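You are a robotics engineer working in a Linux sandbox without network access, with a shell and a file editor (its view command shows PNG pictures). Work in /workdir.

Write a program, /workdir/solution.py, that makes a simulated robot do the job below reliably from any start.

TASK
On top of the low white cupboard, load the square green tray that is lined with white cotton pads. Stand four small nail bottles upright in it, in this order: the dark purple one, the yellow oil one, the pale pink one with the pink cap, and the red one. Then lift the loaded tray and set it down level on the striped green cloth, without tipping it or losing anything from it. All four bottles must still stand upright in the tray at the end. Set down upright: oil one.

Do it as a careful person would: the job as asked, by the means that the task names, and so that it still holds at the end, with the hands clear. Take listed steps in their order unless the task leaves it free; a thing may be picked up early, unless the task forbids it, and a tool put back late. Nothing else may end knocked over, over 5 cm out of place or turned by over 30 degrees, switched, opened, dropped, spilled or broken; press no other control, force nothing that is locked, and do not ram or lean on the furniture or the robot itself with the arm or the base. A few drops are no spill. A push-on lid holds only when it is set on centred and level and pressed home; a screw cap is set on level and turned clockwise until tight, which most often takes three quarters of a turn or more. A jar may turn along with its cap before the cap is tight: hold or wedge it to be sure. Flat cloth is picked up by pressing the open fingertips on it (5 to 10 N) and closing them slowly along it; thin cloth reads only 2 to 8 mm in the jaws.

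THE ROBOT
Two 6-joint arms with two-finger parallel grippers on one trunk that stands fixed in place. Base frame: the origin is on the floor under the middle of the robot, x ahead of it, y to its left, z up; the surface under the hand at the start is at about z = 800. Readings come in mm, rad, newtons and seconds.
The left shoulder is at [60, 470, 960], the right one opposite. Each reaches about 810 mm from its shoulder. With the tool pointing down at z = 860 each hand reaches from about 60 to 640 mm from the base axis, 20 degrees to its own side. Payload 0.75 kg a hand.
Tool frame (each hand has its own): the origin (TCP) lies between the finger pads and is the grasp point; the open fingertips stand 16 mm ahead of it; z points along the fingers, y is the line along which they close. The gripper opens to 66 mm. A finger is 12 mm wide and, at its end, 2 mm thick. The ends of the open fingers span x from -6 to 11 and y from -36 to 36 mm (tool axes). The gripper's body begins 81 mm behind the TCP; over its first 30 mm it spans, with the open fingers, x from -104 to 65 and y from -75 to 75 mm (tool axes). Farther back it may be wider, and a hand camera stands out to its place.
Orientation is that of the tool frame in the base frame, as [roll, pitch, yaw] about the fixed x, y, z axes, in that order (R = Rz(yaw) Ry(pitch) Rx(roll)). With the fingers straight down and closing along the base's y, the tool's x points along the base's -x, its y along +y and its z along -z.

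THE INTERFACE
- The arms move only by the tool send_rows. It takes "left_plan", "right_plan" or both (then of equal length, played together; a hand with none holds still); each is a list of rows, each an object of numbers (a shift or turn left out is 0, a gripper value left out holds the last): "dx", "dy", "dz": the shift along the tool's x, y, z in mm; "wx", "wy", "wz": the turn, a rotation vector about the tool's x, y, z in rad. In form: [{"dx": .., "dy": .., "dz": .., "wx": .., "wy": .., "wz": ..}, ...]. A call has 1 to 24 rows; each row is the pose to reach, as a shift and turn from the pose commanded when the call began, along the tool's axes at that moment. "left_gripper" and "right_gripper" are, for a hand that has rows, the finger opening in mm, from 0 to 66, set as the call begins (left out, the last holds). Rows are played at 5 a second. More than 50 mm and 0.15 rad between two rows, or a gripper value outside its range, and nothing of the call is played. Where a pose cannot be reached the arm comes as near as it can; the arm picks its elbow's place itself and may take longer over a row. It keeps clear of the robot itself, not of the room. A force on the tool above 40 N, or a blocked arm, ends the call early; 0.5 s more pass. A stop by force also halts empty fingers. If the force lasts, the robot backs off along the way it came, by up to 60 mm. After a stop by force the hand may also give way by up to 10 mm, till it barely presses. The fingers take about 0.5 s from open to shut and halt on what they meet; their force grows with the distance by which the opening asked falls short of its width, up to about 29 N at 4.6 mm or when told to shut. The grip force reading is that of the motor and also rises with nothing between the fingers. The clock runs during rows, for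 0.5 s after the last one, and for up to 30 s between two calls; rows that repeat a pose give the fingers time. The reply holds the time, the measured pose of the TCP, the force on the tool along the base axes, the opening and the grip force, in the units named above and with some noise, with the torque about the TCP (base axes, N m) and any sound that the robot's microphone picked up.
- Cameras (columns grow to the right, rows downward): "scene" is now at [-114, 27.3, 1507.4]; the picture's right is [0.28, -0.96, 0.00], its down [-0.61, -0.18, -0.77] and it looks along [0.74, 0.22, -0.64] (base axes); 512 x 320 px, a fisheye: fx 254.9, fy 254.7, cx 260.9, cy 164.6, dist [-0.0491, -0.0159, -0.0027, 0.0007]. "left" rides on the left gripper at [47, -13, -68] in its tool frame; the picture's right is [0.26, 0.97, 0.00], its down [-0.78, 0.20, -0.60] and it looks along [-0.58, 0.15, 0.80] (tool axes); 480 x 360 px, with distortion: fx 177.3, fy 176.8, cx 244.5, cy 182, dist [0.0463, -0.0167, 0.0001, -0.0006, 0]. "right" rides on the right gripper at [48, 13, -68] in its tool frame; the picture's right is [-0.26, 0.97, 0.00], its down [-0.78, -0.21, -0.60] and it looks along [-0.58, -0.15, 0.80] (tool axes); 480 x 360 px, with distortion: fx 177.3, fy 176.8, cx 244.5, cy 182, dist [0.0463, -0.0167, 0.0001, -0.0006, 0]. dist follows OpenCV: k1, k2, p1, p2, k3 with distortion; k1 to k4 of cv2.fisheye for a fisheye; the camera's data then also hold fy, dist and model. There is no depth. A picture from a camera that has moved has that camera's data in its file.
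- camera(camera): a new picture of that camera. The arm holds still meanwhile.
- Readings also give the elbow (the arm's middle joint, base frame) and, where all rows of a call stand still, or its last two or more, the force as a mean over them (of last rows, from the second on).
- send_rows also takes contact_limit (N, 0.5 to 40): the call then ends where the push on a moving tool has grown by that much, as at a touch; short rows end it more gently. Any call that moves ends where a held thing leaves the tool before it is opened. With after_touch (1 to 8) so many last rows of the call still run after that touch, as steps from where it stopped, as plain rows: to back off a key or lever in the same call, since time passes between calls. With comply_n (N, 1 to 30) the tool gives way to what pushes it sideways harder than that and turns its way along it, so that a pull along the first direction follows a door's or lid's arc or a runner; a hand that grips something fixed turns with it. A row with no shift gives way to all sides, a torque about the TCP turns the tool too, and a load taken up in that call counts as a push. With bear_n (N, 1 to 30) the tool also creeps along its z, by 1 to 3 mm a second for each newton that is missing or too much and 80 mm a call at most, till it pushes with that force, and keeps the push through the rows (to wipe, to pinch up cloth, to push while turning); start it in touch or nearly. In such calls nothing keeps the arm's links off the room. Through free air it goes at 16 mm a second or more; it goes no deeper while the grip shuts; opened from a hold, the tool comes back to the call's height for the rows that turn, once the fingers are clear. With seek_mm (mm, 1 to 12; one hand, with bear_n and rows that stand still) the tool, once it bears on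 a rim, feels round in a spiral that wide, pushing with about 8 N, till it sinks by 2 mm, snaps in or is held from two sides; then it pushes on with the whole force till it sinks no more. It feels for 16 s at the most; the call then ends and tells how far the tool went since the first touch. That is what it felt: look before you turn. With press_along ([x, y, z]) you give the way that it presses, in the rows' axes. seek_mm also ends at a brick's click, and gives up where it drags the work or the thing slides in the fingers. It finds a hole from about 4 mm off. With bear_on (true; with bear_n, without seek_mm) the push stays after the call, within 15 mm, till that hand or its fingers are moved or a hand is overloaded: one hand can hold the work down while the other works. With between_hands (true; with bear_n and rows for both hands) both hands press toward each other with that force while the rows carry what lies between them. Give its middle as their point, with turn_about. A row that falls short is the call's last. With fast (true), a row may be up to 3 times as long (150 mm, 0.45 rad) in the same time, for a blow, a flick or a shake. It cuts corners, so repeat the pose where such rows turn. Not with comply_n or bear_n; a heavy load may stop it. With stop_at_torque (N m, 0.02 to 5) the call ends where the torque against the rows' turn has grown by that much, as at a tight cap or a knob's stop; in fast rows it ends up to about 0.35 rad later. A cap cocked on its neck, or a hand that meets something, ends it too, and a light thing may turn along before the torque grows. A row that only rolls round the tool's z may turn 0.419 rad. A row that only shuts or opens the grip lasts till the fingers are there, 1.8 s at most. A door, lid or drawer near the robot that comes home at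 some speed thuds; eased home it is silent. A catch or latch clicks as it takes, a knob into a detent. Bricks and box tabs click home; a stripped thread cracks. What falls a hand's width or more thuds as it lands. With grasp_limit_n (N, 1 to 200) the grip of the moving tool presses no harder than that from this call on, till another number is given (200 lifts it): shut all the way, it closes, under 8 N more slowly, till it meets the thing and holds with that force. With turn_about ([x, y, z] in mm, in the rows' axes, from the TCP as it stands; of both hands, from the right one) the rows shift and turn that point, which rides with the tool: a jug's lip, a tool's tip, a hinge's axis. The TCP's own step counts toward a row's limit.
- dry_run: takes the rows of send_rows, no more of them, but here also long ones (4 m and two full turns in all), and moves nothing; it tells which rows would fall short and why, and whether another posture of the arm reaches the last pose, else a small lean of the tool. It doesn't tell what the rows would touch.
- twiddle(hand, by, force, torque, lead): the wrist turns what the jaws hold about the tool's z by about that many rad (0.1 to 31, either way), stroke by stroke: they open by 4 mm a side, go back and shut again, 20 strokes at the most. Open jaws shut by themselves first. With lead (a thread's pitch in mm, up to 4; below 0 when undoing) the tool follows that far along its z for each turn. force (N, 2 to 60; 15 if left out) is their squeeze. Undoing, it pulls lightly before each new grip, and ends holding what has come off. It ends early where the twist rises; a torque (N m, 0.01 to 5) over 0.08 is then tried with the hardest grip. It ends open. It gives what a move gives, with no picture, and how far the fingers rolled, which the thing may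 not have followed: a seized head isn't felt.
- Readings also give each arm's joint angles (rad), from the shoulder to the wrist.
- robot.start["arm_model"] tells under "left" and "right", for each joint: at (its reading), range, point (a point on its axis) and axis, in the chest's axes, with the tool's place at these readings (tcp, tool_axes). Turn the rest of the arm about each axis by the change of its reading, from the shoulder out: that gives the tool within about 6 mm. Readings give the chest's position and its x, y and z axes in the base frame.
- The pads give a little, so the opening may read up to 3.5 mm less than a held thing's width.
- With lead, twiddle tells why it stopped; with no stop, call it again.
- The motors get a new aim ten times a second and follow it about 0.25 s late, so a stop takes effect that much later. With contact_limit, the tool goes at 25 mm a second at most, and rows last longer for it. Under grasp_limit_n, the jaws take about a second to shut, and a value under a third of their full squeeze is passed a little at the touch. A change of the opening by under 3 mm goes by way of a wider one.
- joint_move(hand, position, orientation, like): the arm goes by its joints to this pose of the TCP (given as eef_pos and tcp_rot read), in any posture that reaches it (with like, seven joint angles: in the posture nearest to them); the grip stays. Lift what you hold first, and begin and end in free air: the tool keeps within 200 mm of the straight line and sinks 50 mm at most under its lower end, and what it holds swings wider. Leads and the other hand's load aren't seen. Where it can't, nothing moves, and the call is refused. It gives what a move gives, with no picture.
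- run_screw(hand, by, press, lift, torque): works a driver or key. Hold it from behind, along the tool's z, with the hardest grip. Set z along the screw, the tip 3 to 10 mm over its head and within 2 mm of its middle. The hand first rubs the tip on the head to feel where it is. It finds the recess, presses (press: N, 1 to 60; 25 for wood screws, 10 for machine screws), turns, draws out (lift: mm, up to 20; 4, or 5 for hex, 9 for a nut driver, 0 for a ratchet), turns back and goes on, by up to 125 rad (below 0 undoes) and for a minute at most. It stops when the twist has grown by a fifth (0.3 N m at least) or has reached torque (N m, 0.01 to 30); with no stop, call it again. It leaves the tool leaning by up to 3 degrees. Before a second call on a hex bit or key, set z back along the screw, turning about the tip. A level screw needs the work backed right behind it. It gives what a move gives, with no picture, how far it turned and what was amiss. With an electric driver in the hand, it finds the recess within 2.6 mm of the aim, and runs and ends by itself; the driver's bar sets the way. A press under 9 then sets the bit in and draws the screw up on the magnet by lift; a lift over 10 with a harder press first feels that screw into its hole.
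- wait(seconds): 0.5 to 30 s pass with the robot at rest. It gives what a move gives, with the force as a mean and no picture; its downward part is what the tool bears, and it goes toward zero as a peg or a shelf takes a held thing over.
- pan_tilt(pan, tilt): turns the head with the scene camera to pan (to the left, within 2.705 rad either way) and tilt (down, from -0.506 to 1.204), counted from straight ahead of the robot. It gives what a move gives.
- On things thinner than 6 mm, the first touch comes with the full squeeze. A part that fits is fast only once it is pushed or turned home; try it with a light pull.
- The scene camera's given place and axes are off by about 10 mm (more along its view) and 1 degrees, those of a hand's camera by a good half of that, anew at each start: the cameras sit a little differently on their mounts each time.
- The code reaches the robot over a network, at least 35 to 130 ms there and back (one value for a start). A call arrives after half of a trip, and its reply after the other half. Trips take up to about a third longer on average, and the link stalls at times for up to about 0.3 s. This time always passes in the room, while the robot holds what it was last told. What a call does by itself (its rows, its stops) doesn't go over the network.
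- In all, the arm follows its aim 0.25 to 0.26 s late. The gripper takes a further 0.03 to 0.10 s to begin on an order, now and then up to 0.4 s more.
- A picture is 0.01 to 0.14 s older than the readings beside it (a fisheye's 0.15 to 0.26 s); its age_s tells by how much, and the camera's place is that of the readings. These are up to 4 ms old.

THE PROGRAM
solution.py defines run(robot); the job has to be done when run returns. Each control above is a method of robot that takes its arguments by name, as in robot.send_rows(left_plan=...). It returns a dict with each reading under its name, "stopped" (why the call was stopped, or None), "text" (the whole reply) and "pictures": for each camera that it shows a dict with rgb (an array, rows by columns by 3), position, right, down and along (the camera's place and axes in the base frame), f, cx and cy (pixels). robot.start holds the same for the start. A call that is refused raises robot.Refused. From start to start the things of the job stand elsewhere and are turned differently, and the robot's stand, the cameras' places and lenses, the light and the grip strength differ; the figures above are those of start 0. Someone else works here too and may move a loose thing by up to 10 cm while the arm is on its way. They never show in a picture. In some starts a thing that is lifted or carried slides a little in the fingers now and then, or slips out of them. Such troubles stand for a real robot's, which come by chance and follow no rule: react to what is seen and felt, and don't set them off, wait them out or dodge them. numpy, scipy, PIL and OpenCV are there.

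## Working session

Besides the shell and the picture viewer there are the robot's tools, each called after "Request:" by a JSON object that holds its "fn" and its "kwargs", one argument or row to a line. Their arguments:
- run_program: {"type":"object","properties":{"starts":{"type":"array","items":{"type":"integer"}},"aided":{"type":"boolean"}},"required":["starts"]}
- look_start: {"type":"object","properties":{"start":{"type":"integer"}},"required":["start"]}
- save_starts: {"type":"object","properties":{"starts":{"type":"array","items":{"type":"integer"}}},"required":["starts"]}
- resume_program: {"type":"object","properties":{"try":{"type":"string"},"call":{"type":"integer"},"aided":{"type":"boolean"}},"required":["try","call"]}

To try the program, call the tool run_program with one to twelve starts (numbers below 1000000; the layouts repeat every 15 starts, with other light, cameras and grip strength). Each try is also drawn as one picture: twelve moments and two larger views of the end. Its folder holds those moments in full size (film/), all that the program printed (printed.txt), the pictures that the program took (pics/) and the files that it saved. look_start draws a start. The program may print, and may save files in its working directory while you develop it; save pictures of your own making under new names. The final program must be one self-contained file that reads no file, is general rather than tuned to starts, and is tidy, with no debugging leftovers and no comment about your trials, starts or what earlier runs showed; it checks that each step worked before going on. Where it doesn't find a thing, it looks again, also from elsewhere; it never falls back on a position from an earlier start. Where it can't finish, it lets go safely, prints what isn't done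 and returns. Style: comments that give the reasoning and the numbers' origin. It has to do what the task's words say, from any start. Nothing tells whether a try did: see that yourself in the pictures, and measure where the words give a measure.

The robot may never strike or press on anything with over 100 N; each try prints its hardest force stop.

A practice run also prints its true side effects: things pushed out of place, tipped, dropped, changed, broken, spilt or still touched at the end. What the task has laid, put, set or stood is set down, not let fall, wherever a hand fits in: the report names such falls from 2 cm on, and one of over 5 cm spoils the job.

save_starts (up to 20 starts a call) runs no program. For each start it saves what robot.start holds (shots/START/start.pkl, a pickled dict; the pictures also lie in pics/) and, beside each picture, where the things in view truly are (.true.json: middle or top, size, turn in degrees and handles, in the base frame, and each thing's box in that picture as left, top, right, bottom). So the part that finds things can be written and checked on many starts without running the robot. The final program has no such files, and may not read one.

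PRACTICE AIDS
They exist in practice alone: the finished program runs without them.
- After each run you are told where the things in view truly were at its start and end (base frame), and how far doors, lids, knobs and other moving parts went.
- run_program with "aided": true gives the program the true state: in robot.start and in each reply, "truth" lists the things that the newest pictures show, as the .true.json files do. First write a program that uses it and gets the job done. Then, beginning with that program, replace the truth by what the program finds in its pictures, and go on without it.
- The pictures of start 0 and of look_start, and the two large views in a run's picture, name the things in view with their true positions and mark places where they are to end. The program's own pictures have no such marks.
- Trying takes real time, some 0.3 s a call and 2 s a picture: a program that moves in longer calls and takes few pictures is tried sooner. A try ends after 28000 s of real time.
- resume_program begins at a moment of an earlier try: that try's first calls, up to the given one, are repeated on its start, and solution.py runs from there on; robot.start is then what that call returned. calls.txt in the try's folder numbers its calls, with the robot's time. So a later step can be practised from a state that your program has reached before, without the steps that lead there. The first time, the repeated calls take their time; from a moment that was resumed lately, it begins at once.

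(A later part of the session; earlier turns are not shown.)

Request:
{"fn": "run_program", "kwargs": {
  "starts": [32032,33033,34034,35035,36036,37037,38038,39039,40040,41041,42042,43043]
}}

```text
start 32032: the program ran to its end; ended at 438 s after 224 calls; force stops 0; side effects: none; picture: runs/048_start32032/film.png
truly, at the start (base frame, mm): plum polish bottle middle [595.0, -140.0, 823.0], turned -90.0 degrees; pad tray top [477.0, -70.0, 804.0], turned 128.0 degrees; cuticle oil bottle middle [595.0, -40.0, 823.0], turned -90.0 degrees; pink gel bottle middle [550.0, 50.0, 823.0], turned -90.0 degrees; red polish bottle middle [440.0, 60.0, 823.0], turned -90.0 degrees; cotton pad tray middle [477.0, -70.0, 806.0], turned 128.0 degrees; small terry cloth middle [477.0, -302.0, 803.0], its own corners [[378.0, -198.0, 803.0], [372.0, -396.0, 803.0], [571.0, -402.0, 803.0], [577.0, -205.0, 803.0]], 100% lying open; spray bottle trigger middle [413.0, 260.0, 1025.0], turned to -0.0 degrees (shut 0.0, open 20.0); red polish brush middle [440.0, 60.0, 841.0], turned -90.0 degrees; spray bottle middle [450.0, 260.0, 935.0], turned 0.0 degrees; pink gel brush middle [550.0, 50.0, 841.0], turned -90.0 degrees; cotton pad middle [467.0, -112.0, 802.0], its own corners [[505.0, -117.0, 802.0], [471.0, -79.0, 802.0], [429.0, -108.0, 802.0], [463.0, -145.0, 802.0]], 100% lying open; cotton pad middle [429.0, -66.0, 802.0], its own corners [[468.0, -68.0, 802.0], [432.0, -33.0, 802.0], [391.0, -63.0, 802.0], [427.0, -99.0, 802.0]], 100% lying open; cotton pad middle [477.0, -28.0, 802.0], its own corners [[515.0, -34.0, 802.0], [483.0, 5.0, 802.0], [439.0, -21.0, 802.0], [471.0, -61.0, 802.0]], 100% lying open; plum polish brush middle [595.0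, -140.0, 841.0], turned -90.0 degrees; cotton pad middle [514.0, -75.0, 802.0], its own corners [[551.0, -83.0, 802.0], [522.0, -42.0, 802.0], [477.0, -66.0, 802.0], [506.0, -107.0, 802.0]], 100% lying open
truly, at the end (base frame, mm): plum polish bottle middle [479.0, -320.0, 831.0], turned -100.0 degrees; pad tray top [482.0, -297.0, 810.0], turned 104.0 degrees; cuticle oil bottle middle [449.0, -342.0, 831.0], turned -115.0 degrees; pink gel bottle middle [477.0, -281.0, 831.0], turned -144.0 degrees; red polish bottle middle [428.0, -262.0, 831.0], turned -117.0 degrees; cotton pad tray middle [482.0, -297.0, 812.0], turned 104.0 degrees; small terry cloth middle [476.0, -302.0, 803.0], its own corners [[377.0, -201.0, 803.0], [371.0, -391.0, 803.0], [569.0, -403.0, 803.0], [575.0, -205.0, 803.0]], 100% lying open; spray bottle trigger middle [413.0, 260.0, 1025.0], turned to -0.0 degrees (shut 0.0, open 20.0); cuticle oil brush middle [449.0, -342.0, 849.0], turned -115.0 degrees; red polish brush middle [428.0, -262.0, 849.0], turned -117.0 degrees; plum polish brush middle [480.0, -320.0, 849.0], turned -100.0 degrees; pink gel brush middle [477.0, -281.0, 848.0], turned -144.0 degrees; spray bottle middle [450.0, 260.0, 935.0], turned 0.0 degrees; cotton pad middle [448.0, -332.0, 807.0], its own corners [[480.0, -353.0, 808.0], [463.0, -305.0, 808.0], [417.0, -311.0, 802.0], [431.0, -358.0, 806.0]], 100% lying open; cotton pad middle [435.0, -275.0, 807.0], its own corners [[468.0, -293.0, 808.0], [451.0, -248.0, 808.0], [405.0, -257.0, 800.0], [422.0, -302.0, 806.0]], 100% lying open; cotton pad middle [509.0, -320.0, 808.0], its own corners [[539.0, -344.0, 807.0], [530.0, -295.0, 807.0], [480.0, -296.0, 808.0], [489.0, -346.0, 808.0]], 100% lying open
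truly, parts that move: spray bottle trigger turns from 0 (shut) to 20 (open) degrees: -0 at the start, -0 to -0 on the way, -0 at the end; body lotion pump bottle pump slides from 0 (shut) to 13 (open) mm: -0 at the start, -0 to -0 on the way, -0 at the end
A step failed: the tray sags in the fingers.
The four bottles stand in the tray, and the tray stands on the cloth.

start 33033: the program ran to its end; ended at 434 s after 216 calls; force stops 0; side effects: none; picture: runs/048_start33033/film.png
truly, at the start (base frame, mm): plum polish bottle middle [545.0, -90.0, 823.0], turned -90.0 degrees; pad tray top [415.0, -26.0, 804.0], turned -54.0 degrees; pink gel bottle middle [500.0, 100.0, 823.0], turned -90.0 degrees; red polish bottle middle [390.0, 110.0, 823.0], turned -90.0 degrees; cotton pad tray middle [415.0, -26.0, 806.0], turned -54.0 degrees; small terry cloth middle [427.0, -252.0, 803.0], its own corners [[328.0, -148.0, 803.0], [322.0, -346.0, 803.0], [521.0, -352.0, 803.0], [527.0, -155.0, 803.0]], 100% lying open; spray bottle trigger middle [363.0, 310.0, 1025.0], turned to -0.0 degrees (shut 0.0, open 20.0); red polish brush middle [390.0, 110.0, 841.0], turned -90.0 degrees; spray bottle middle [400.0, 310.0, 935.0], turned 0.0 degrees; pink gel brush middle [500.0, 100.0, 841.0], turned -90.0 degrees; cotton pad middle [427.0, 16.0, 802.0], its own corners [[389.0, 22.0, 802.0], [421.0, -17.0, 802.0], [465.0, 10.0, 802.0], [433.0, 49.0, 802.0]], 100% lying open; cotton pad middle [379.0, -20.0, 802.0], its own corners [[342.0, -10.0, 802.0], [369.0, -51.0, 802.0], [415.0, -30.0, 802.0], [387.0, 12.0, 802.0]], 100% lying open; cotton pad middle [414.0, -68.0, 802.0], its own corners [[376.0, -60.0, 802.0], [406.0, -100.0, 802.0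], [451.0, -76.0, 802.0], [421.0, -36.0, 802.0]], 100% lying open; lid middle [620.0, 190.0, 927.0], turned -90.0 degrees; plum polish brush middle [545.0, -90.0, 841.0], turned -90.0 degrees; body lotion pump bottle pump middle [620.0, 320.0, 998.0], slid to -0.0 (shut 0.0, open 13.0)
truly, at the end (base frame, mm): plum polish bottle middle [422.0, -273.0, 830.0], turned -98.0 degrees; pad tray top [427.0, -248.0, 809.0], turned -79.0 degrees; cuticle oil bottle middle [387.0, -293.0, 830.0], turned -77.0 degrees; pink gel bottle middle [419.0, -232.0, 830.0], turned -154.0 degrees; red polish bottle middle [371.0, -212.0, 830.0], turned -111.0 degrees; cotton pad tray middle [427.0, -248.0, 811.0], turned -79.0 degrees; small terry cloth middle [428.0, -252.0, 803.0], its own corners [[328.0, -148.0, 803.0], [322.0, -345.0, 803.0], [521.0, -352.0, 803.0], [527.0, -155.0, 803.0]], 100% lying open; cuticle oil brush middle [387.0, -293.0, 848.0], turned -77.0 degrees; plum polish brush middle [422.0, -273.0, 848.0], turned -98.0 degrees; red polish brush middle [370.0, -212.0, 848.0], turned -111.0 degrees; pink gel brush middle [420.0, -232.0, 848.0], turned -154.0 degrees; spray bottle middle [400.0, 310.0, 935.0], turned 0.0 degrees; cotton pad middle [406.0, -288.0, 807.0], its own corners [[375.0, -265.0, 807.0], [385.0, -314.0, 807.0], [435.0, -311.0, 812.0], [426.0, -263.0, 807.0]], 100% lying open; cotton pad middle [395.0, -231.0, 807.0], its own corners [[366.0, -206.0, 807.0], [373.0, -256.0, 807.0], [424.0, -256.0, 807.0], [416.0, -206.0, 807.0]], 100% lying open; cotton pad middle [466.0, -278.0, 808.0], its own corners [[433.0, -258.0, 807.0], [448.0, -306.0, 807.0], [498.0, -298.0, 807.0], [483.0, -250.0, 807.0]], 100% lying open; cotton pad middle [456.0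, -218.0, 808.0], its own corners [[425.0, -196.0, 807.0], [436.0, -245.0, 807.0], [487.0, -241.0, 807.0], [476.0, -192.0, 808.0]], 100% lying open
truly, parts that move: spray bottle trigger turns from 0 (shut) to 20 (open) degrees: -0 at the start, -0 to -0 on the way, -0 at the end; body lotion pump bottle pump slides from 0 (shut) to 13 (open) mm: -0 at the start, -0 to -0 on the way, -0 at the end
A step failed: the tray sags in the fingers.
The four bottles stand in the tray, and the tray stands on the cloth.

start 34034: the program ran to its end; ended at 341 s after 171 calls; force stops 0; side effects: none; picture: runs/048_start34034/film.png
truly, at the start (base frame, mm): plum polish bottle middle [495.0, -190.0, 823.0], turned -90.0 degrees; pad tray top [369.0, -166.0, 804.0], turned 3.0 degrees; cuticle oil bottle middle [495.0, -90.0, 823.0], turned -90.0 degrees; pink gel bottle middle [450.0, 0.0, 823.0], turned -90.0 degrees; red polish bottle middle [340.0, 10.0, 823.0], turned -90.0 degrees; cotton pad tray middle [369.0, -166.0, 806.0], turned 3.0 degrees; small terry cloth middle [377.0, -352.0, 803.0], its own corners [[278.0, -248.0, 803.0], [272.0, -446.0, 803.0], [471.0, -452.0, 803.0], [477.0, -255.0, 803.0]], 100% lying open; spray bottle trigger middle [313.0, 210.0, 1025.0], turned to -0.0 degrees (shut 0.0, open 20.0); red polish brush middle [340.0, 10.0, 841.0], turned -90.0 degrees; spray bottle middle [350.0, 210.0, 935.0], turned 0.0 degrees; pink gel brush middle [450.0, 0.0, 841.0], turned -90.0 degrees; cotton pad middle [340.0, -133.0, 802.0], its own corners [[315.0, -162.0, 802.0], [365.0, -156.0, 802.0], [366.0, -105.0, 802.0], [316.0, -111.0, 802.0]], 100% lying open; cuticle oil brush middle [495.0, -90.0, 841.0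], turned -90.0 degrees; lid middle [570.0, 90.0, 927.0], turned -90.0 degrees; cotton pad middle [400.0, -130.0, 802.0], its own corners [[376.0, -160.0, 802.0], [425.0, -151.0, 802.0], [424.0, -100.0, 802.0], [374.0, -109.0, 802.0]], 100% lying open; body lotion pump bottle pump middle [570.0, 220.0, 998.0], slid to -0.0 (shut 0.0, open 13.0)
truly, at the end (base frame, mm): plum polish bottle middle [342.0, -312.0, 830.0], turned -73.0 degrees; pad tray top [379.0, -351.0, 809.0], turned 0.0 degrees; cuticle oil bottle middle [359.0, -343.0, 830.0], turned -42.0 degrees; pink gel bottle middle [406.0, -345.0, 830.0], turned -132.0 degrees; red polish bottle middle [422.0, -312.0, 830.0], turned -94.0 degrees; cotton pad tray middle [379.0, -351.0, 811.0], turned 0.0 degrees; small terry cloth middle [378.0, -352.0, 803.0], its own corners [[278.0, -248.0, 803.0], [272.0, -446.0, 803.0], [471.0, -452.0, 803.0], [477.0, -255.0, 803.0]], 100% lying open; spray bottle trigger middle [313.0, 210.0, 1025.0], turned to -0.0 degrees (shut 0.0, open 20.0); spray bottle middle [350.0, 210.0, 935.0], turned 0.0 degrees; cuticle oil brush middle [359.0, -343.0, 848.0], turned -42.0 degrees; plum polish brush middle [342.0, -312.0, 848.0], turned -73.0 degrees; pink gel brush middle [406.0, -345.0, 848.0], turned -132.0 degrees; red polish brush middle [422.0, -312.0, 848.0], turned -94.0 degrees; cotton pad middle [354.0, -377.0, 807.0], its own corners [[324.0, -402.0, 807.0], [375.0, -403.0, 807.0], [384.0, -353.0, 807.0], [333.0, -352.0, 807.0]], 100% lying open; cotton pad middle [354.0, -316.0, 807.0], its own corners [[327.0, -343.0, 807.0], [377.0, -339.0, 807.0], [381.0, -290.0, 807.0], [331.0, -293.0, 807.0]], 100% lying open; body lotion pump bottle pump middle [570.0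, 220.0, 998.0], slid to -0.0 (shut 0.0, open 13.0)
truly, parts that move: spray bottle trigger turns from 0 (shut) to 20 (open) degrees: -0 at the start, -0 to -0 on the way, -0 at the end; body lotion pump bottle pump slides from 0 (shut) to 13 (open) mm: -0 at the start, -0 to -0 on the way, -0 at the end
The four bottles stand in the tray, and the tray stands on the cloth.

start 35035: the program ran to its end; ended at 341 s after 177 calls; force stops 0; side effects: none; picture: runs/048_start35035/film.png
truly, at the start (base frame, mm): plum polish bottle middle [545.0, -90.0, 823.0], turned -90.0 degrees; pad tray top [434.0, -56.0, 804.0], turned 168.0 degrees; cuticle oil bottle middle [545.0, 10.0, 823.0], turned -90.0 degrees; pink gel bottle middle [500.0, 100.0, 823.0], turned -90.0 degrees; red polish bottle middle [390.0, 110.0, 823.0], turned -90.0 degrees; cotton pad tray middle [434.0, -56.0, 806.0], turned 168.0 degrees; small terry cloth middle [427.0, -252.0, 803.0], its own corners [[328.0, -148.0, 803.0], [322.0, -346.0, 803.0], [521.0, -352.0, 803.0], [527.0, -155.0, 803.0]], 100% lying open; red polish brush middle [390.0, 110.0, 841.0], turned -90.0 degrees; spray bottle trigger middle [363.0, 310.0, 1025.0], turned to -0.0 degrees (shut 0.0, open 20.0); pink gel brush middle [500.0, 100.0, 841.0], turned -90.0 degrees; cotton pad middle [407.0, -24.0, 802.0], its own corners [[440.0, -5.0, 802.0], [391.0, 5.0, 802.0], [374.0, -43.0, 802.0], [423.0, -53.0, 802.0]], 100% lying open; spray bottle middle [400.0, 310.0, 935.0], turned 0.0 degrees; cuticle oil brush middle [545.0, 10.0, 841.0], turned -90.0 degrees; cotton pad middle [465.0, -36.0, 802.0], its own corners [[500.0, -19.0, 802.0], [451.0, -6.0, 802.0], [431.0, -53.0, 802.0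], [480.0, -66.0, 802.0]], 100% lying open; cotton pad middle [395.0, -83.0, 802.0], its own corners [[426.0, -60.0, 802.0], [376.0, -56.0, 802.0], [364.0, -105.0, 802.0], [414.0, -110.0, 802.0]], 100% lying open; cotton pad middle [453.0, -95.0, 802.0], its own corners [[485.0, -75.0, 802.0], [435.0, -67.0, 802.0], [421.0, -116.0, 802.0], [471.0, -123.0, 802.0]], 100% lying open
truly, at the end (base frame, mm): plum polish bottle middle [424.0, -218.0, 830.0], turned -78.0 degrees; pad tray top [427.0, -244.0, 809.0], turned 176.0 degrees; cuticle oil bottle middle [417.0, -265.0, 830.0], turned -79.0 degrees; pink gel bottle middle [395.0, -199.0, 830.0], turned -129.0 degrees; red polish bottle middle [384.0, -280.0, 830.0], turned -93.0 degrees; cotton pad tray middle [427.0, -244.0, 811.0], turned 176.0 degrees; small terry cloth middle [428.0, -252.0, 803.0], its own corners [[328.0, -148.0, 803.0], [322.0, -345.0, 803.0], [521.0, -352.0, 803.0], [527.0, -155.0, 803.0]], 100% lying open; red polish brush middle [384.0, -280.0, 848.0], turned -93.0 degrees; cuticle oil brush middle [417.0, -265.0, 848.0], turned -79.0 degrees; plum polish brush middle [424.0, -218.0, 848.0], turned -78.0 degrees; pink gel brush middle [395.0, -198.0, 848.0], turned -129.0 degrees; spray bottle middle [400.0, 310.0, 935.0], turned 0.0 degrees; cotton pad middle [391.0, -276.0, 807.0], its own corners [[419.0, -249.0, 807.0], [368.0, -252.0, 807.0], [364.0, -302.0, 807.0], [414.0, -300.0, 807.0]], 100% lying open; cotton pad middle [395.0, -216.0, 807.0], its own corners [[425.0, -193.0, 807.0], [375.0, -189.0, 807.0], [366.0, -237.0, 807.0], [414.0, -242.0, 807.0]], 100% lying open; cotton pad middle [451.0, -280.0, 807.0], its own corners [[480.0, -254.0, 807.0], [429.0, -254.0,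 807.0], [422.0, -304.0, 807.0], [473.0, -305.0, 807.0]], 100% lying open; cotton pad middle [455.0, -221.0, 807.0], its own corners [[487.0, -199.0, 807.0], [437.0, -194.0, 807.0], [424.0, -243.0, 807.0], [474.0, -249.0, 807.0]], 100% lying open
truly, parts that move: spray bottle trigger turns from 0 (shut) to 20 (open) degrees: -0 at the start, -0 to -0 on the way, -0 at the end; body lotion pump bottle pump slides from 0 (shut) to 13 (open) mm: -0 at the start, -0 to -0 on the way, -0 at the end
The four bottles stand in the tray, and the tray stands on the cloth.

start 36036: the program ran to its end; ended at 687 s after 304 calls; force stops 0; side effects: none; picture: runs/048_start36036/film.png
truly, at the start (base frame, mm): plum polish bottle middle [545.0, -90.0, 823.0], turned -90.0 degrees; pad tray top [431.0, -58.0, 804.0], turned 68.0 degrees; cuticle oil bottle middle [545.0, 10.0, 823.0], turned -90.0 degrees; pink gel bottle middle [500.0, 100.0, 823.0], turned -90.0 degrees; red polish bottle middle [390.0, 110.0, 823.0], turned -90.0 degrees; cotton pad tray middle [431.0, -58.0, 806.0], turned 68.0 degrees; small terry cloth middle [427.0, -252.0, 803.0], its own corners [[328.0, -148.0, 803.0], [322.0, -346.0, 803.0], [521.0, -352.0, 803.0], [527.0, -155.0, 803.0]], 100% lying open; red polish brush middle [390.0, 110.0, 841.0], turned -90.0 degrees; spray bottle trigger middle [364.0, 305.0, 1025.0], turned to -0.0 degrees (shut 0.0, open 20.0); pink gel brush middle [500.0, 100.0, 841.0], turned -90.0 degrees; cotton pad middle [389.0, -70.0, 802.0], its own corners [[404.0, -106.0, 802.0], [420.0, -58.0, 802.0], [374.0, -35.0, 802.0], [359.0, -83.0, 802.0]], 100% lying open; cotton pad middle [411.0, -15.0, 802.0], its own corners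 [[428.0, -49.0, 802.0], [441.0, 0.0, 802.0], [394.0, 20.0, 802.0], [381.0, -29.0, 802.0]], 100% lying open; cotton pad middle [445.0, -92.0, 802.0], its own corners [[457.0, -129.0, 802.0], [477.0, -83.0, 802.0], [434.0, -56.0, 802.0], [414.0, -102.0, 802.0]], 100% lying open; spray bottle middle [401.0, 307.0, 935.0], turned 3.0 degrees; plum polish brush middle [545.0, -90.0, 841.0], turned -90.0 degrees; cotton pad middle [467.0, -37.0, 802.0], its own corners [[481.0, -73.0, 802.0], [499.0, -25.0, 802.0], [454.0, -1.0, 802.0], [436.0, -48.0, 802.0]], 100% lying open
truly, at the end (base frame, mm): plum polish bottle middle [410.0, -226.0, 830.0], turned -60.0 degrees; pad tray top [426.0, -250.0, 809.0], turned 90.0 degrees; cuticle oil bottle middle [412.0, -270.0, 830.0], turned -71.0 degrees; pink gel bottle middle [377.0, -201.0, 830.0], turned -124.0 degrees; red polish bottle middle [377.0, -299.0, 830.0], turned -80.0 degrees; cotton pad tray middle [426.0, -250.0, 811.0], turned 90.0 degrees; small terry cloth middle [427.0, -252.0, 803.0], its own corners [[328.0, -148.0, 803.0], [322.0, -346.0, 803.0], [521.0, -352.0, 803.0], [527.0, -155.0, 803.0]], 100% lying open; plum polish brush middle [410.0, -226.0, 848.0], turned -60.0 degrees; pink gel brush middle [377.0, -201.0, 848.0], turned -124.0 degrees; cuticle oil brush middle [412.0, -270.0, 848.0], turned -71.0 degrees; red polish brush middle [377.0, -299.0, 848.0], turned -80.0 degrees; cotton pad middle [390.0, -220.0, 807.0], its own corners [[418.0, -246.0, 807.0], [413.0, -196.0, 807.0], [363.0, -193.0, 807.0], [368.0, -243.0, 807.0]], 100% lying open; cotton pad middle [388.0, -279.0, 807.0], its own corners [[413.0, -307.0, 807.0], [411.0, -256.0, 807.0], [366.0, -251.0, 807.0], [364.0, -300.0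, 807.0]], 100% lying open; cotton pad middle [451.0, -221.0, 807.0], its own corners [[477.0, -250.0, 807.0], [476.0, -199.0, 807.0], [426.0, -192.0, 807.0], [426.0, -243.0, 807.0]], 100% lying open; cotton pad middle [451.0, -280.0, 808.0], its own corners [[475.0, -310.0, 807.0], [477.0, -259.0, 807.0], [427.0, -250.0, 807.0], [425.0, -300.0, 807.0]], 100% lying open; spray bottle middle [401.0, 307.0, 935.0], turned 3.0 degrees
truly, parts that move: spray bottle trigger turns from 0 (shut) to 20 (open) degrees: -0 at the start, -0 to -0 on the way, -0 at the end; body lotion pump bottle pump slides from 0 (shut) to 13 (open) mm: -0 at the start, -0 to -0 on the way, -0 at the end
A step failed: the purple bottle is not to be seen.
A step failed: the purple bottle is not to be seen.
A step failed: the purple bottle is not to be seen.
A step failed: the purple bottle is not to be seen.
Not done: the end could not be checked.

start 37037: the program ran to its end; ended at 454 s after 236 calls; force stops 0; side effects: none; picture: runs/048_start37037/film.png
truly, at the start (base frame, mm): plum polish bottle middle [545.0, -90.0, 823.0], turned -90.0 degrees; pad tray top [411.0, -8.0, 804.0], turned -90.0 degrees; cuticle oil bottle middle [545.0, 10.0, 823.0], turned -90.0 degrees; pink gel bottle middle [500.0, 100.0, 823.0], turned -90.0 degrees; red polish bottle middle [390.0, 110.0, 823.0], turned -90.0 degrees; cotton pad tray middle [411.0, -8.0, 806.0], turned -90.0 degrees; small terry cloth middle [427.0, -252.0, 803.0], its own corners [[328.0, -148.0, 803.0], [322.0, -346.0, 803.0], [521.0, -352.0, 803.0], [527.0, -155.0, 803.0]], 100% lying open; spray bottle trigger middle [363.0, 310.0, 1025.0], turned to -0.0 degrees (shut 0.0, open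 20.0); red polish brush middle [390.0, 110.0, 841.0], turned -90.0 degrees; spray bottle middle [400.0, 310.0, 935.0], turned 0.0 degrees; pink gel brush middle [500.0, 100.0, 841.0], turned -90.0 degrees; cotton pad middle [385.0, 18.0, 802.0], its own corners [[361.0, 48.0, 802.0], [359.0, -2.0, 802.0], [409.0, -11.0, 802.0], [410.0, 39.0, 802.0]], 100% lying open; cotton pad middle [445.0, 19.0, 802.0], its own corners [[418.0, 46.0, 802.0], [422.0, -4.0, 802.0], [472.0, -8.0, 802.0], [469.0, 43.0, 802.0]], 100% lying open; cotton pad middle [386.0, -42.0, 802.0], its own corners [[360.0, -13.0, 802.0], [361.0, -64.0, 802.0], [411.0, -70.0, 802.0], [410.0, -19.0, 802.0]], 100% lying open; cuticle oil brush middle [545.0, 10.0, 841.0], turned -90.0 degrees; lid middle [620.0, 190.0, 927.0], turned -90.0 degrees
truly, at the end (base frame, mm): plum polish bottle middle [420.0, -225.0, 830.0], turned -74.0 degrees; pad tray top [426.0, -246.0, 809.0], turned -90.0 degrees; cuticle oil bottle middle [419.0, -273.0, 830.0], turned -83.0 degrees; pink gel bottle middle [377.0, -294.0, 830.0], turned -87.0 degrees; red polish bottle middle [383.0, -200.0, 830.0], turned -137.0 degrees; cotton pad tray middle [426.0, -246.0, 811.0], turned -90.0 degrees; small terry cloth middle [427.0, -252.0, 803.0], its own corners [[328.0, -148.0, 803.0], [322.0, -346.0, 803.0], [521.0, -352.0, 803.0], [527.0, -155.0, 803.0]], 100% lying open; pink gel brush middle [376.0, -294.0, 848.0], turned -87.0 degrees; cuticle oil brush middle [419.0, -273.0, 848.0], turned -83.0 degrees; plum polish brush middle [420.0, -225.0, 848.0], turned -74.0 degrees; red polish brush middle [383.0, -200.0, 848.0], turned -137.0 degrees; spray bottle middle [400.0, 310.0, 935.0], turned 0.0 degrees; cotton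 pad middle [401.0, -283.0, 807.0], its own corners [[375.0, -255.0, 807.0], [376.0, -305.0, 807.0], [426.0, -309.0, 811.0], [425.0, -262.0, 807.0]], 100% lying open; cotton pad middle [401.0, -223.0, 807.0], its own corners [[377.0, -193.0, 807.0], [375.0, -244.0, 807.0], [425.0, -253.0, 807.0], [427.0, -203.0, 807.0]], 100% lying open; cotton pad middle [461.0, -283.0, 807.0], its own corners [[432.0, -257.0, 807.0], [438.0, -307.0, 807.0], [489.0, -309.0, 807.0], [483.0, -259.0, 807.0]], 100% lying open; cotton pad middle [461.0, -223.0, 807.0], its own corners [[434.0, -196.0, 807.0], [437.0, -246.0, 807.0], [488.0, -251.0, 807.0], [485.0, -200.0, 807.0]], 100% lying open
truly, parts that move: spray bottle trigger turns from 0 (shut) to 20 (open) degrees: -0 at the start, -0 to -0 on the way, -0 at the end; body lotion pump bottle pump slides from 0 (shut) to 13 (open) mm: -0 at the start, -0 to -0 on the way, -0 at the end
The four bottles stand in the tray, and the tray stands on the cloth.

start 38038: the program ran to its end; ended at 372 s after 182 calls; force stops 0; side effects: none; picture: runs/048_start38038/film.png
truly, at the start (base frame, mm): plum polish bottle middle [495.0, -90.0, 823.0], turned -90.0 degrees; pad tray top [356.0, -25.0, 804.0], turned -178.0 degrees; cuticle oil bottle middle [495.0, 10.0, 823.0], turned -90.0 degrees; pink gel bottle middle [450.0, 100.0, 823.0], turned -90.0 degrees; red polish bottle middle [340.0, 110.0, 823.0], turned -90.0 degrees; cotton pad tray middle [356.0, -25.0, 806.0], turned -178.0 degrees; small terry cloth middle [377.0, -252.0, 803.0], its own corners [[278.0, -148.0, 803.0], [272.0, -346.0, 803.0], [471.0, -352.0, 803.0], [477.0, -155.0, 803.0]], 100% lying open; red polish brush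 middle [340.0, 110.0, 841.0], turned -90.0 degrees; spray bottle trigger middle [313.0, 310.0, 1025.0], turned to -0.0 degrees (shut 0.0, open 20.0); pink gel brush middle [450.0, 100.0, 841.0], turned -90.0 degrees; spray bottle middle [350.0, 310.0, 935.0], turned 0.0 degrees; plum polish brush middle [495.0, -90.0, 841.0], turned -90.0 degrees; cotton pad middle [322.0, 0.0, 802.0], its own corners [[350.0, 26.0, 802.0], [299.0, 24.0, 802.0], [294.0, -26.0, 802.0], [345.0, -24.0, 802.0]], 100% lying open; cotton pad middle [382.0, 2.0, 802.0], its own corners [[411.0, 27.0, 802.0], [361.0, 27.0, 802.0], [353.0, -23.0, 802.0], [403.0, -23.0, 802.0]], 100% lying open; lid middle [570.0, 190.0, 927.0], turned -90.0 degrees; cuticle oil brush middle [495.0, 10.0, 841.0], turned -90.0 degrees
truly, at the end (base frame, mm): plum polish bottle middle [378.0, -222.0, 830.0], turned -73.0 degrees; pad tray top [381.0, -248.0, 809.0], turned -180.0 degrees; cuticle oil bottle middle [374.0, -271.0, 830.0], turned -84.0 degrees; pink gel bottle middle [342.0, -285.0, 830.0], turned -75.0 degrees; red polish bottle middle [339.0, -206.0, 830.0], turned -141.0 degrees; cotton pad tray middle [381.0, -248.0, 811.0], turned -180.0 degrees; small terry cloth middle [378.0, -252.0, 803.0], its own corners [[278.0, -148.0, 803.0], [272.0, -346.0, 803.0], [471.0, -352.0, 803.0], [477.0, -155.0, 803.0]], 100% lying open; spray bottle trigger middle [313.0, 310.0, 1025.0], turned to -0.0 degrees (shut 0.0, open 20.0); pink gel brush middle [342.0, -285.0, 848.0], turned -75.0 degrees; cuticle oil brush middle [374.0, -271.0, 848.0], turned -84.0 degrees; red polish brush middle [339.0, -206.0, 848.0], turned -141.0 degrees; plum polish brush middle [377.0, -222.0, 848.0], turned -73.0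 degrees; spray bottle middle [350.0, 310.0, 935.0], turned 0.0 degrees; cotton pad middle [346.0, -282.0, 807.0], its own corners [[372.0, -254.0, 807.0], [322.0, -259.0, 807.0], [320.0, -310.0, 807.0], [371.0, -305.0, 807.0]], 100% lying open; cotton pad middle [344.0, -222.0, 807.0], its own corners [[373.0, -198.0, 807.0], [323.0, -197.0, 807.0], [318.0, -247.0, 807.0], [364.0, -247.0, 807.0]], 100% lying open; cotton pad middle [406.0, -283.0, 807.0], its own corners [[434.0, -256.0, 807.0], [383.0, -259.0, 807.0], [378.0, -309.0, 807.0], [429.0, -307.0, 807.0]], 100% lying open
truly, parts that move: spray bottle trigger turns from 0 (shut) to 20 (open) degrees: -0 at the start, -0 to -0 on the way, -0 at the end; body lotion pump bottle pump slides from 0 (shut) to 13 (open) mm: -0 at the start, -0 to -0 on the way, -0 at the end
The four bottles stand in the tray, and the tray stands on the cloth.

start 39039: the program ran to its end; ended at 339 s after 164 calls; force stops 0; side effects: none; picture: runs/048_start39039/film.png
truly, at the start (base frame, mm): plum polish bottle middle [495.0, -140.0, 823.0], turned -90.0 degrees; pad tray top [364.0, -69.0, 804.0], turned -74.0 degrees; cuticle oil bottle middle [495.0, -40.0, 823.0], turned -90.0 degrees; pink gel bottle middle [450.0, 50.0, 823.0], turned -90.0 degrees; red polish bottle middle [340.0, 60.0, 823.0], turned -90.0 degrees; cotton pad tray middle [364.0, -69.0, 806.0], turned -74.0 degrees; small terry cloth middle [377.0, -302.0, 803.0], its own corners [[278.0, -198.0, 803.0], [272.0, -396.0, 803.0], [471.0, -402.0, 803.0], [477.0, -205.0, 803.0]], 100% lying open; red polish brush middle [340.0, 60.0, 841.0], turned -90.0 degrees; spray bottle trigger middle [313.0, 260.0,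 1025.0], turned to -0.0 degrees (shut 0.0, open 20.0); pink gel brush middle [450.0, 50.0, 841.0], turned -90.0 degrees; spray bottle middle [350.0, 260.0, 935.0], turned 0.0 degrees; cotton pad middle [390.0, -34.0, 802.0], its own corners [[356.0, -15.0, 802.0], [373.0, -63.0, 802.0], [423.0, -52.0, 802.0], [406.0, -5.0, 802.0]], 100% lying open; cuticle oil brush middle [495.0, -40.0, 841.0], turned -90.0 degrees; lid middle [570.0, 140.0, 927.0], turned -90.0 degrees; cotton pad middle [332.0, -51.0, 802.0], its own corners [[300.0, -29.0, 802.0], [312.0, -78.0, 802.0], [363.0, -73.0, 802.0], [351.0, -24.0, 802.0]], 100% lying open; cotton pad middle [406.0, -91.0, 802.0], its own corners [[372.0, -74.0, 802.0], [391.0, -120.0, 802.0], [441.0, -108.0, 802.0], [421.0, -61.0, 802.0]], 100% lying open
truly, at the end (base frame, mm): plum polish bottle middle [332.0, -337.0, 830.0], turned -99.0 degrees; pad tray top [379.0, -290.0, 809.0], turned -91.0 degrees; cuticle oil bottle middle [371.0, -315.0, 830.0], turned -99.0 degrees; pink gel bottle middle [333.0, -241.0, 830.0], turned -94.0 degrees; red polish bottle middle [371.0, -269.0, 830.0], turned -52.0 degrees; cotton pad tray middle [379.0, -290.0, 811.0], turned -91.0 degrees; small terry cloth middle [378.0, -302.0, 803.0], its own corners [[278.0, -199.0, 803.0], [272.0, -395.0, 803.0], [471.0, -402.0, 803.0], [476.0, -205.0, 803.0]], 100% lying open; spray bottle trigger middle [313.0, 260.0, 1025.0], turned to -0.0 degrees (shut 0.0, open 20.0); plum polish brush middle [331.0, -338.0, 848.0], turned -99.0 degrees; cuticle oil brush middle [371.0, -315.0, 848.0], turned -99.0 degrees; red polish brush middle [371.0, -269.0, 848.0], turned -52.0 degrees; pink gel brush middle [332.0, -240.0, 848.0], turned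 -94.0 degrees; spray bottle middle [350.0, 260.0, 935.0], turned 0.0 degrees; cotton pad middle [349.0, -326.0, 807.0], its own corners [[325.0, -297.0, 807.0], [324.0, -347.0, 807.0], [373.0, -353.0, 810.0], [375.0, -306.0, 807.0]], 100% lying open; cotton pad middle [353.0, -267.0, 807.0], its own corners [[330.0, -237.0, 807.0], [326.0, -287.0, 807.0], [376.0, -298.0, 807.0], [379.0, -247.0, 807.0]], 100% lying open; cotton pad middle [412.0, -328.0, 807.0], its own corners [[384.0, -302.0, 807.0], [389.0, -352.0, 807.0], [440.0, -355.0, 807.0], [435.0, -304.0, 807.0]], 100% lying open
truly, parts that move: spray bottle trigger turns from 0 (shut) to 20 (open) degrees: -0 at the start, -0 to -0 on the way, -0 at the end; body lotion pump bottle pump slides from 0 (shut) to 13 (open) mm: -0 at the start, -0 to -0 on the way, -0 at the end
The four bottles stand in the tray, and the tray stands on the cloth.

start 40040: the program ran to its end; ended at 361 s after 181 calls; force stops 0; side effects: none; picture: runs/048_start40040/film.png
truly, at the start (base frame, mm): plum polish bottle middle [545.0, -90.0, 823.0], turned -90.0 degrees; pad tray top [431.0, -25.0, 804.0], turned -107.0 degrees; cuticle oil bottle middle [545.0, 10.0, 823.0], turned -90.0 degrees; pink gel bottle middle [500.0, 100.0, 823.0], turned -90.0 degrees; red polish bottle middle [390.0, 110.0, 823.0], turned -90.0 degrees; cotton pad tray middle [431.0, -25.0, 806.0], turned -107.0 degrees; small terry cloth middle [427.0, -252.0, 803.0], its own corners [[328.0, -148.0, 803.0], [322.0, -346.0, 803.0], [521.0, -352.0, 803.0], [527.0, -155.0, 803.0]], 100% lying open; spray bottle trigger middle [363.0, 310.0, 1025.0], turned to -0.0 degrees (shut 0.0, open 20.0); red polish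 brush middle [390.0, 110.0, 841.0], turned -90.0 degrees; spray bottle middle [400.0, 310.0, 935.0], turned 0.0 degrees; cotton pad middle [397.0, -50.0, 802.0], its own corners [[380.0, -15.0, 802.0], [367.0, -63.0, 802.0], [413.0, -84.0, 802.0], [427.0, -35.0, 802.0]], 100% lying open; pink gel brush middle [500.0, 100.0, 841.0], turned -90.0 degrees; cotton pad middle [455.0, -66.0, 802.0], its own corners [[435.0, -34.0, 802.0], [426.0, -83.0, 802.0], [475.0, -99.0, 802.0], [483.0, -49.0, 802.0]], 100% lying open; plum polish brush middle [545.0, -90.0, 841.0], turned -90.0 degrees; cotton pad middle [414.0, 8.0, 802.0], its own corners [[399.0, 43.0, 802.0], [383.0, -4.0, 802.0], [428.0, -27.0, 802.0], [444.0, 20.0, 802.0]], 100% lying open; cotton pad middle [472.0, -9.0, 802.0], its own corners [[453.0, 25.0, 802.0], [442.0, -25.0, 802.0], [490.0, -43.0, 802.0], [501.0, 7.0, 802.0]], 100% lying open
truly, at the end (base frame, mm): plum polish bottle middle [446.0, -254.0, 830.0], turned -69.0 degrees; pad tray top [425.0, -246.0, 809.0], turned -95.0 degrees; cuticle oil bottle middle [463.0, -290.0, 830.0], turned -63.0 degrees; pink gel bottle middle [407.0, -248.0, 830.0], turned -97.0 degrees; red polish bottle middle [381.0, -289.0, 830.0], turned -89.0 degrees; cotton pad tray middle [425.0, -246.0, 811.0], turned -95.0 degrees; small terry cloth middle [428.0, -252.0, 803.0], its own corners [[328.0, -148.0, 803.0], [322.0, -346.0, 803.0], [521.0, -352.0, 803.0], [527.0, -155.0, 803.0]], 100% lying open; red polish brush middle [381.0, -289.0, 848.0], turned -89.0 degrees; pink gel brush middle [407.0, -248.0, 848.0], turned -97.0 degrees; plum polish brush middle [446.0, -254.0, 848.0], turned -69.0 degrees; cuticle oil brush middle [463.0, -290.0, 848.0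], turned -63.0 degrees; cotton pad middle [396.0, -282.0, 807.0], its own corners [[372.0, -254.0, 807.0], [371.0, -303.0, 807.0], [420.0, -308.0, 807.0], [420.0, -262.0, 807.0]], 100% lying open; spray bottle middle [400.0, 310.0, 935.0], turned 0.0 degrees; cotton pad middle [402.0, -219.0, 807.0], its own corners [[380.0, -188.0, 807.0], [375.0, -238.0, 807.0], [424.0, -250.0, 807.0], [429.0, -200.0, 807.0]], 100% lying open; cotton pad middle [457.0, -282.0, 807.0], its own corners [[430.0, -254.0, 807.0], [432.0, -305.0, 807.0], [483.0, -309.0, 807.0], [480.0, -259.0, 807.0]], 100% lying open; cotton pad middle [461.0, -222.0, 807.0], its own corners [[436.0, -193.0, 807.0], [435.0, -244.0, 807.0], [486.0, -251.0, 807.0], [486.0, -201.0, 807.0]], 100% lying open
truly, parts that move: spray bottle trigger turns from 0 (shut) to 20 (open) degrees: -0 at the start, -0 to -0 on the way, -0 at the end; body lotion pump bottle pump slides from 0 (shut) to 13 (open) mm: -0 at the start, -0 to -0 on the way, -0 at the end
The four bottles stand in the tray, and the tray stands on the cloth.

start 41041: the program ran to its end; ended at 342 s after 169 calls; force stops 0; side effects: none; picture: runs/048_start41041/film.png
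truly, at the start (base frame, mm): plum polish bottle middle [545.0, -90.0, 823.0], turned -90.0 degrees; pad tray top [439.0, -11.0, 804.0], turned -11.0 degrees; pink gel bottle middle [500.0, 100.0, 823.0], turned -90.0 degrees; red polish bottle middle [390.0, 110.0, 823.0], turned -90.0 degrees; cotton pad tray middle [439.0, -11.0, 806.0], turned -11.0 degrees; small terry cloth middle [427.0, -252.0, 803.0], its own corners [[328.0, -148.0, 803.0], [322.0, -346.0, 803.0], [521.0, -352.0, 803.0], [527.0, -155.0, 803.0]], 100% lying open; red polish brush middle [390.0, 110.0, 841.0], turned -90.0 degrees; spray bottle trigger middle [363.0, 310.0, 1025.0], turned to -0.0 degrees (shut 0.0, open 20.0); spray bottle middle [400.0, 310.0, 935.0], turned 0.0 degrees; pink gel brush middle [500.0, 100.0, 841.0], turned -90.0 degrees; cotton pad middle [419.0, 28.0, 802.0], its own corners [[387.0, 6.0, 802.0], [437.0, 0.0, 802.0], [450.0, 49.0, 802.0], [400.0, 55.0, 802.0]], 100% lying open; cotton pad middle [408.0, -32.0, 802.0], its own corners [[375.0, -50.0, 802.0], [423.0, -61.0, 802.0], [442.0, -14.0, 802.0], [392.0, -3.0, 802.0]], 100% lying open; cotton pad middle [478.0, 17.0, 802.0], its own corners [[447.0, -7.0, 802.0], [497.0, -10.0, 802.0], [508.0, 40.0, 802.0], [458.0, 43.0, 802.0]], 100% lying open; plum polish brush middle [545.0, -90.0, 841.0], turned -90.0 degrees; cotton pad middle [467.0, -42.0, 802.0], its own corners [[434.0, -63.0, 802.0], [484.0, -71.0, 802.0], [500.0, -23.0, 802.0], [450.0, -14.0, 802.0]], 100% lying open; lid middle [620.0, 190.0, 927.0], turned -90.0 degrees
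truly, at the end (base frame, mm): plum polish bottle middle [419.0, -223.0, 830.0], turned -67.0 degrees; pad tray top [425.0, -246.0, 809.0], turned 0.0 degrees; cuticle oil bottle middle [417.0, -273.0, 830.0], turned -76.0 degrees; pink gel bottle middle [387.0, -203.0, 830.0], turned -109.0 degrees; red polish bottle middle [376.0, -295.0, 830.0], turned -99.0 degrees; cotton pad tray middle [425.0, -246.0, 811.0], turned 0.0 degrees; small terry cloth middle [427.0, -252.0, 803.0], its own corners [[328.0, -149.0, 803.0], [322.0, -346.0, 803.0], [521.0, -352.0, 803.0], [527.0, -155.0, 803.0]], 100% lying open; red polish brush middle [376.0, -295.0, 848.0], turned -99.0 degrees; cuticle oil brush middle [417.0, -273.0, 848.0], turned -76.0 degrees; pink gel brush middle [387.0, -203.0, 848.0], turned -109.0 degrees; plum polish brush middle [419.0, -223.0, 848.0], turned -67.0 degrees; spray bottle middle [400.0, 310.0, 935.0], turned 0.0 degrees; cotton pad middle [397.0, -278.0, 807.0], its own corners [[367.0, -302.0, 807.0], [418.0, -304.0, 807.0], [427.0, -254.0, 807.0], [376.0, -252.0, 807.0]], 100% lying open; cotton pad middle [398.0, -213.0, 807.0], its own corners [[370.0, -240.0, 807.0], [421.0, -236.0, 807.0], [425.0, -186.0, 807.0], [374.0, -189.0, 807.0]], 100% lying open; cotton pad middle [459.0, -276.0, 807.0], its own corners [[430.0, -302.0, 807.0], [480.0, -302.0, 807.0], [487.0, -251.0, 807.0], [436.0, -252.0, 807.0]], 100% lying open; cotton pad middle [457.0, -213.0, 807.0], its own corners [[432.0, -241.0, 807.0], [482.0, -235.0, 807.0], [483.0, -185.0, 807.0], [433.0, -191.0, 807.0]], 100% lying open
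truly, parts that move: spray bottle trigger turns from 0 (shut) to 20 (open) degrees: -0 at the start, -0 to -0 on the way, -0 at the end; body lotion pump bottle pump slides from 0 (shut) to 13 (open) mm: -0 at the start, -0 to -0 on the way, -0 at the end
The four bottles stand in the tray, and the tray stands on the cloth.

start 42042: the program ran to its end; ended at 339 s after 172 calls; force stops 0; side effects: none; picture: runs/048_start42042/film.png
truly, at the start (base frame, mm): plum polish bottle middle [495.0, -90.0, 823.0], turned -90.0 degrees; pad tray top [377.0, -17.0, 804.0], turned 98.0 degrees; cuticle oil bottle middle [495.0, 10.0, 823.0], turned -90.0 degrees; pink gel bottle middle [450.0, 100.0, 823.0], turned -90.0 degrees; red polish bottle middle [340.0, 110.0, 823.0], turned -90.0 degrees; cotton pad tray middle [377.0, -17.0, 806.0], turned 98.0 degrees; small terry cloth middle [377.0, -252.0, 803.0], its own corners [[278.0, -148.0, 803.0], [272.0, -346.0, 803.0], [471.0, -352.0, 803.0], [477.0, -155.0, 803.0]], 100% lying open; red polish brush middle [340.0, 110.0, 841.0], turned -90.0 degrees; spray bottle trigger middle [313.0, 310.0, 1025.0], turned to -0.0 degrees (shut 0.0, open 20.0); cotton pad middle [346.0, -48.0, 802.0], its own corners [[377.0, -72.0, 802.0], [367.0, -22.0, 802.0], [316.0, -25.0, 802.0], [326.0, -74.0, 802.0]], 100% lying open; plum polish brush middle [495.0, -90.0, 841.0], turned -90.0 degrees; cotton pad middle [406.0, -40.0, 802.0], its own corners [[434.0, -66.0, 802.0], [429.0, -16.0, 802.0], [379.0, -14.0, 802.0], [383.0, -64.0, 802.0]], 100% lying open; pink gel brush middle [450.0, 100.0, 841.0], turned -90.0 degrees; cotton pad middle [338.0, 11.0, 802.0], its own corners [[370.0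, -11.0, 802.0], [358.0, 38.0, 802.0], [307.0, 33.0, 802.0], [320.0, -16.0, 802.0]], 100% lying open; cuticle oil brush middle [495.0, 10.0, 841.0], turned -90.0 degrees; cotton pad middle [398.0, 19.0, 802.0], its own corners [[427.0, -6.0, 802.0], [420.0, 44.0, 802.0], [369.0, 44.0, 802.0], [377.0, -6.0, 802.0]], 100% lying open
truly, at the end (base frame, mm): plum polish bottle middle [328.0, -294.0, 830.0], turned -99.0 degrees; pad tray top [377.0, -246.0, 809.0], turned 90.0 degrees; cuticle oil bottle middle [370.0, -269.0, 830.0], turned -110.0 degrees; pink gel bottle middle [343.0, -201.0, 830.0], turned -105.0 degrees; red polish bottle middle [370.0, -224.0, 830.0], turned -48.0 degrees; cotton pad tray middle [377.0, -246.0, 811.0], turned 90.0 degrees; small terry cloth middle [377.0, -252.0, 803.0], its own corners [[278.0, -148.0, 803.0], [272.0, -346.0, 803.0], [471.0, -352.0, 803.0], [477.0, -155.0, 803.0]], 100% lying open; spray bottle trigger middle [313.0, 310.0, 1025.0], turned to -0.0 degrees (shut 0.0, open 20.0); plum polish brush middle [328.0, -295.0, 848.0], turned -99.0 degrees; cuticle oil brush middle [370.0, -269.0, 848.0], turned -110.0 degrees; red polish brush middle [370.0, -224.0, 848.0], turned -48.0 degrees; pink gel brush middle [343.0, -201.0, 848.0], turned -105.0 degrees; spray bottle middle [350.0, 310.0, 935.0], turned 0.0 degrees; cotton pad middle [340.0, -273.0, 807.0], its own corners [[365.0, -302.0, 807.0], [364.0, -252.0, 807.0], [315.0, -245.0, 807.0], [315.0, -295.0, 806.0]], 100% lying open; cotton pad middle [343.0, -212.0, 807.0], its own corners [[371.0, -238.0, 807.0], [366.0, -188.0, 807.0], [315.0, -187.0, 807.0], [320.0, -237.0, 807.0]], 100% lying open; cotton pad middle [403.0, -275.0, 807.0], its own corners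 [[427.0, -305.0, 807.0], [429.0, -255.0, 807.0], [380.0, -245.0, 807.0], [377.0, -296.0, 807.0]], 100% lying open
truly, parts that move: spray bottle trigger turns from 0 (shut) to 20 (open) degrees: -0 at the start, -0 to -0 on the way, -0 at the end; body lotion pump bottle pump slides from 0 (shut) to 13 (open) mm: -0 at the start, -0 to -0 on the way, -0 at the end
The four bottles stand in the tray, and the tray stands on the cloth.

start 43043: the program ran to its end; ended at 350 s after 180 calls; force stops 0; side effects: none; picture: runs/048_start43043/film.png
truly, at the start (base frame, mm): plum polish bottle middle [545.0, -90.0, 823.0], turned -90.0 degrees; pad tray top [408.0, -24.0, 804.0], turned -110.0 degrees; cuticle oil bottle middle [545.0, 10.0, 823.0], turned -90.0 degrees; pink gel bottle middle [500.0, 100.0, 823.0], turned -90.0 degrees; red polish bottle middle [390.0, 110.0, 823.0], turned -90.0 degrees; cotton pad tray middle [408.0, -24.0, 806.0], turned -110.0 degrees; small terry cloth middle [427.0, -252.0, 803.0], its own corners [[328.0, -148.0, 803.0], [322.0, -346.0, 803.0], [521.0, -352.0, 803.0], [527.0, -155.0, 803.0]], 100% lying open; spray bottle trigger middle [363.0, 310.0, 1025.0], turned to -0.0 degrees (shut 0.0, open 20.0); red polish brush middle [390.0, 110.0, 841.0], turned -90.0 degrees; plum polish brush middle [545.0, -90.0, 841.0], turned -90.0 degrees; cotton pad middle [429.0, -67.0, 802.0], its own corners [[411.0, -33.0, 802.0], [399.0, -82.0, 802.0], [447.0, -101.0, 802.0], [458.0, -51.0, 802.0]], 100% lying open; cotton pad middle [372.0, -46.0, 802.0], its own corners [[358.0, -11.0, 802.0], [341.0, -58.0, 802.0], [386.0, -82.0, 802.0], [403.0, -34.0, 802.0]], 100% lying open; spray bottle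 middle [400.0, 310.0, 935.0], turned 0.0 degrees; cotton pad middle [393.0, 10.0, 802.0], its own corners [[381.0, 46.0, 802.0], [361.0, 0.0, 802.0], [405.0, -26.0, 802.0], [424.0, 20.0, 802.0]], 100% lying open; pink gel brush middle [500.0, 100.0, 841.0], turned -90.0 degrees; cotton pad middle [450.0, -11.0, 802.0], its own corners [[434.0, 24.0, 802.0], [419.0, -24.0, 802.0], [465.0, -45.0, 802.0], [480.0, 3.0, 802.0]], 100% lying open
truly, at the end (base frame, mm): plum polish bottle middle [435.0, -272.0, 830.0], turned -72.0 degrees; pad tray top [429.0, -247.0, 809.0], turned -90.0 degrees; cuticle oil bottle middle [466.0, -295.0, 830.0], turned -81.0 degrees; pink gel bottle middle [380.0, -265.0, 830.0], turned -95.0 degrees; red polish bottle middle [380.0, -295.0, 830.0], turned -57.0 degrees; cotton pad tray middle [429.0, -247.0, 811.0], turned -90.0 degrees; small terry cloth middle [427.0, -252.0, 803.0], its own corners [[328.0, -148.0, 803.0], [322.0, -346.0, 803.0], [521.0, -352.0, 803.0], [527.0, -155.0, 803.0]], 100% lying open; spray bottle trigger middle [363.0, 310.0, 1025.0], turned to -0.0 degrees (shut 0.0, open 20.0); red polish brush middle [380.0, -295.0, 848.0], turned -57.0 degrees; pink gel brush middle [380.0, -265.0, 848.0], turned -95.0 degrees; plum polish brush middle [435.0, -271.0, 848.0], turned -72.0 degrees; cuticle oil brush middle [466.0, -295.0, 848.0], turned -81.0 degrees; cotton pad middle [396.0, -285.0, 807.0], its own corners [[367.0, -259.0, 807.0], [375.0, -309.0, 807.0], [425.0, -309.0, 807.0], [417.0, -261.0, 807.0]], 100% lying open; spray bottle middle [400.0, 310.0, 935.0], turned 0.0 degrees; cotton pad middle [393.0, -226.0, 808.0], its own corners [[370.0, -195.0, 807.0], [366.0, -245.0, 807.0], [415.0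, -257.0, 807.0], [419.0, -206.0, 807.0]], 100% lying open; cotton pad middle [453.0, -286.0, 807.0], its own corners [[421.0, -267.0, 807.0], [438.0, -310.0, 810.0], [485.0, -307.0, 807.0], [470.0, -259.0, 807.0]], 100% lying open
truly, parts that move: spray bottle trigger turns from 0 (shut) to 20 (open) degrees: -0 at the start, -0 to -0 on the way, -0 at the end; body lotion pump bottle pump slides from 0 (shut) to 13 (open) mm: -0 at the start, -0 to -0 on the way, -0 at the end
The four bottles stand in the tray, and the tray stands on the cloth.
```

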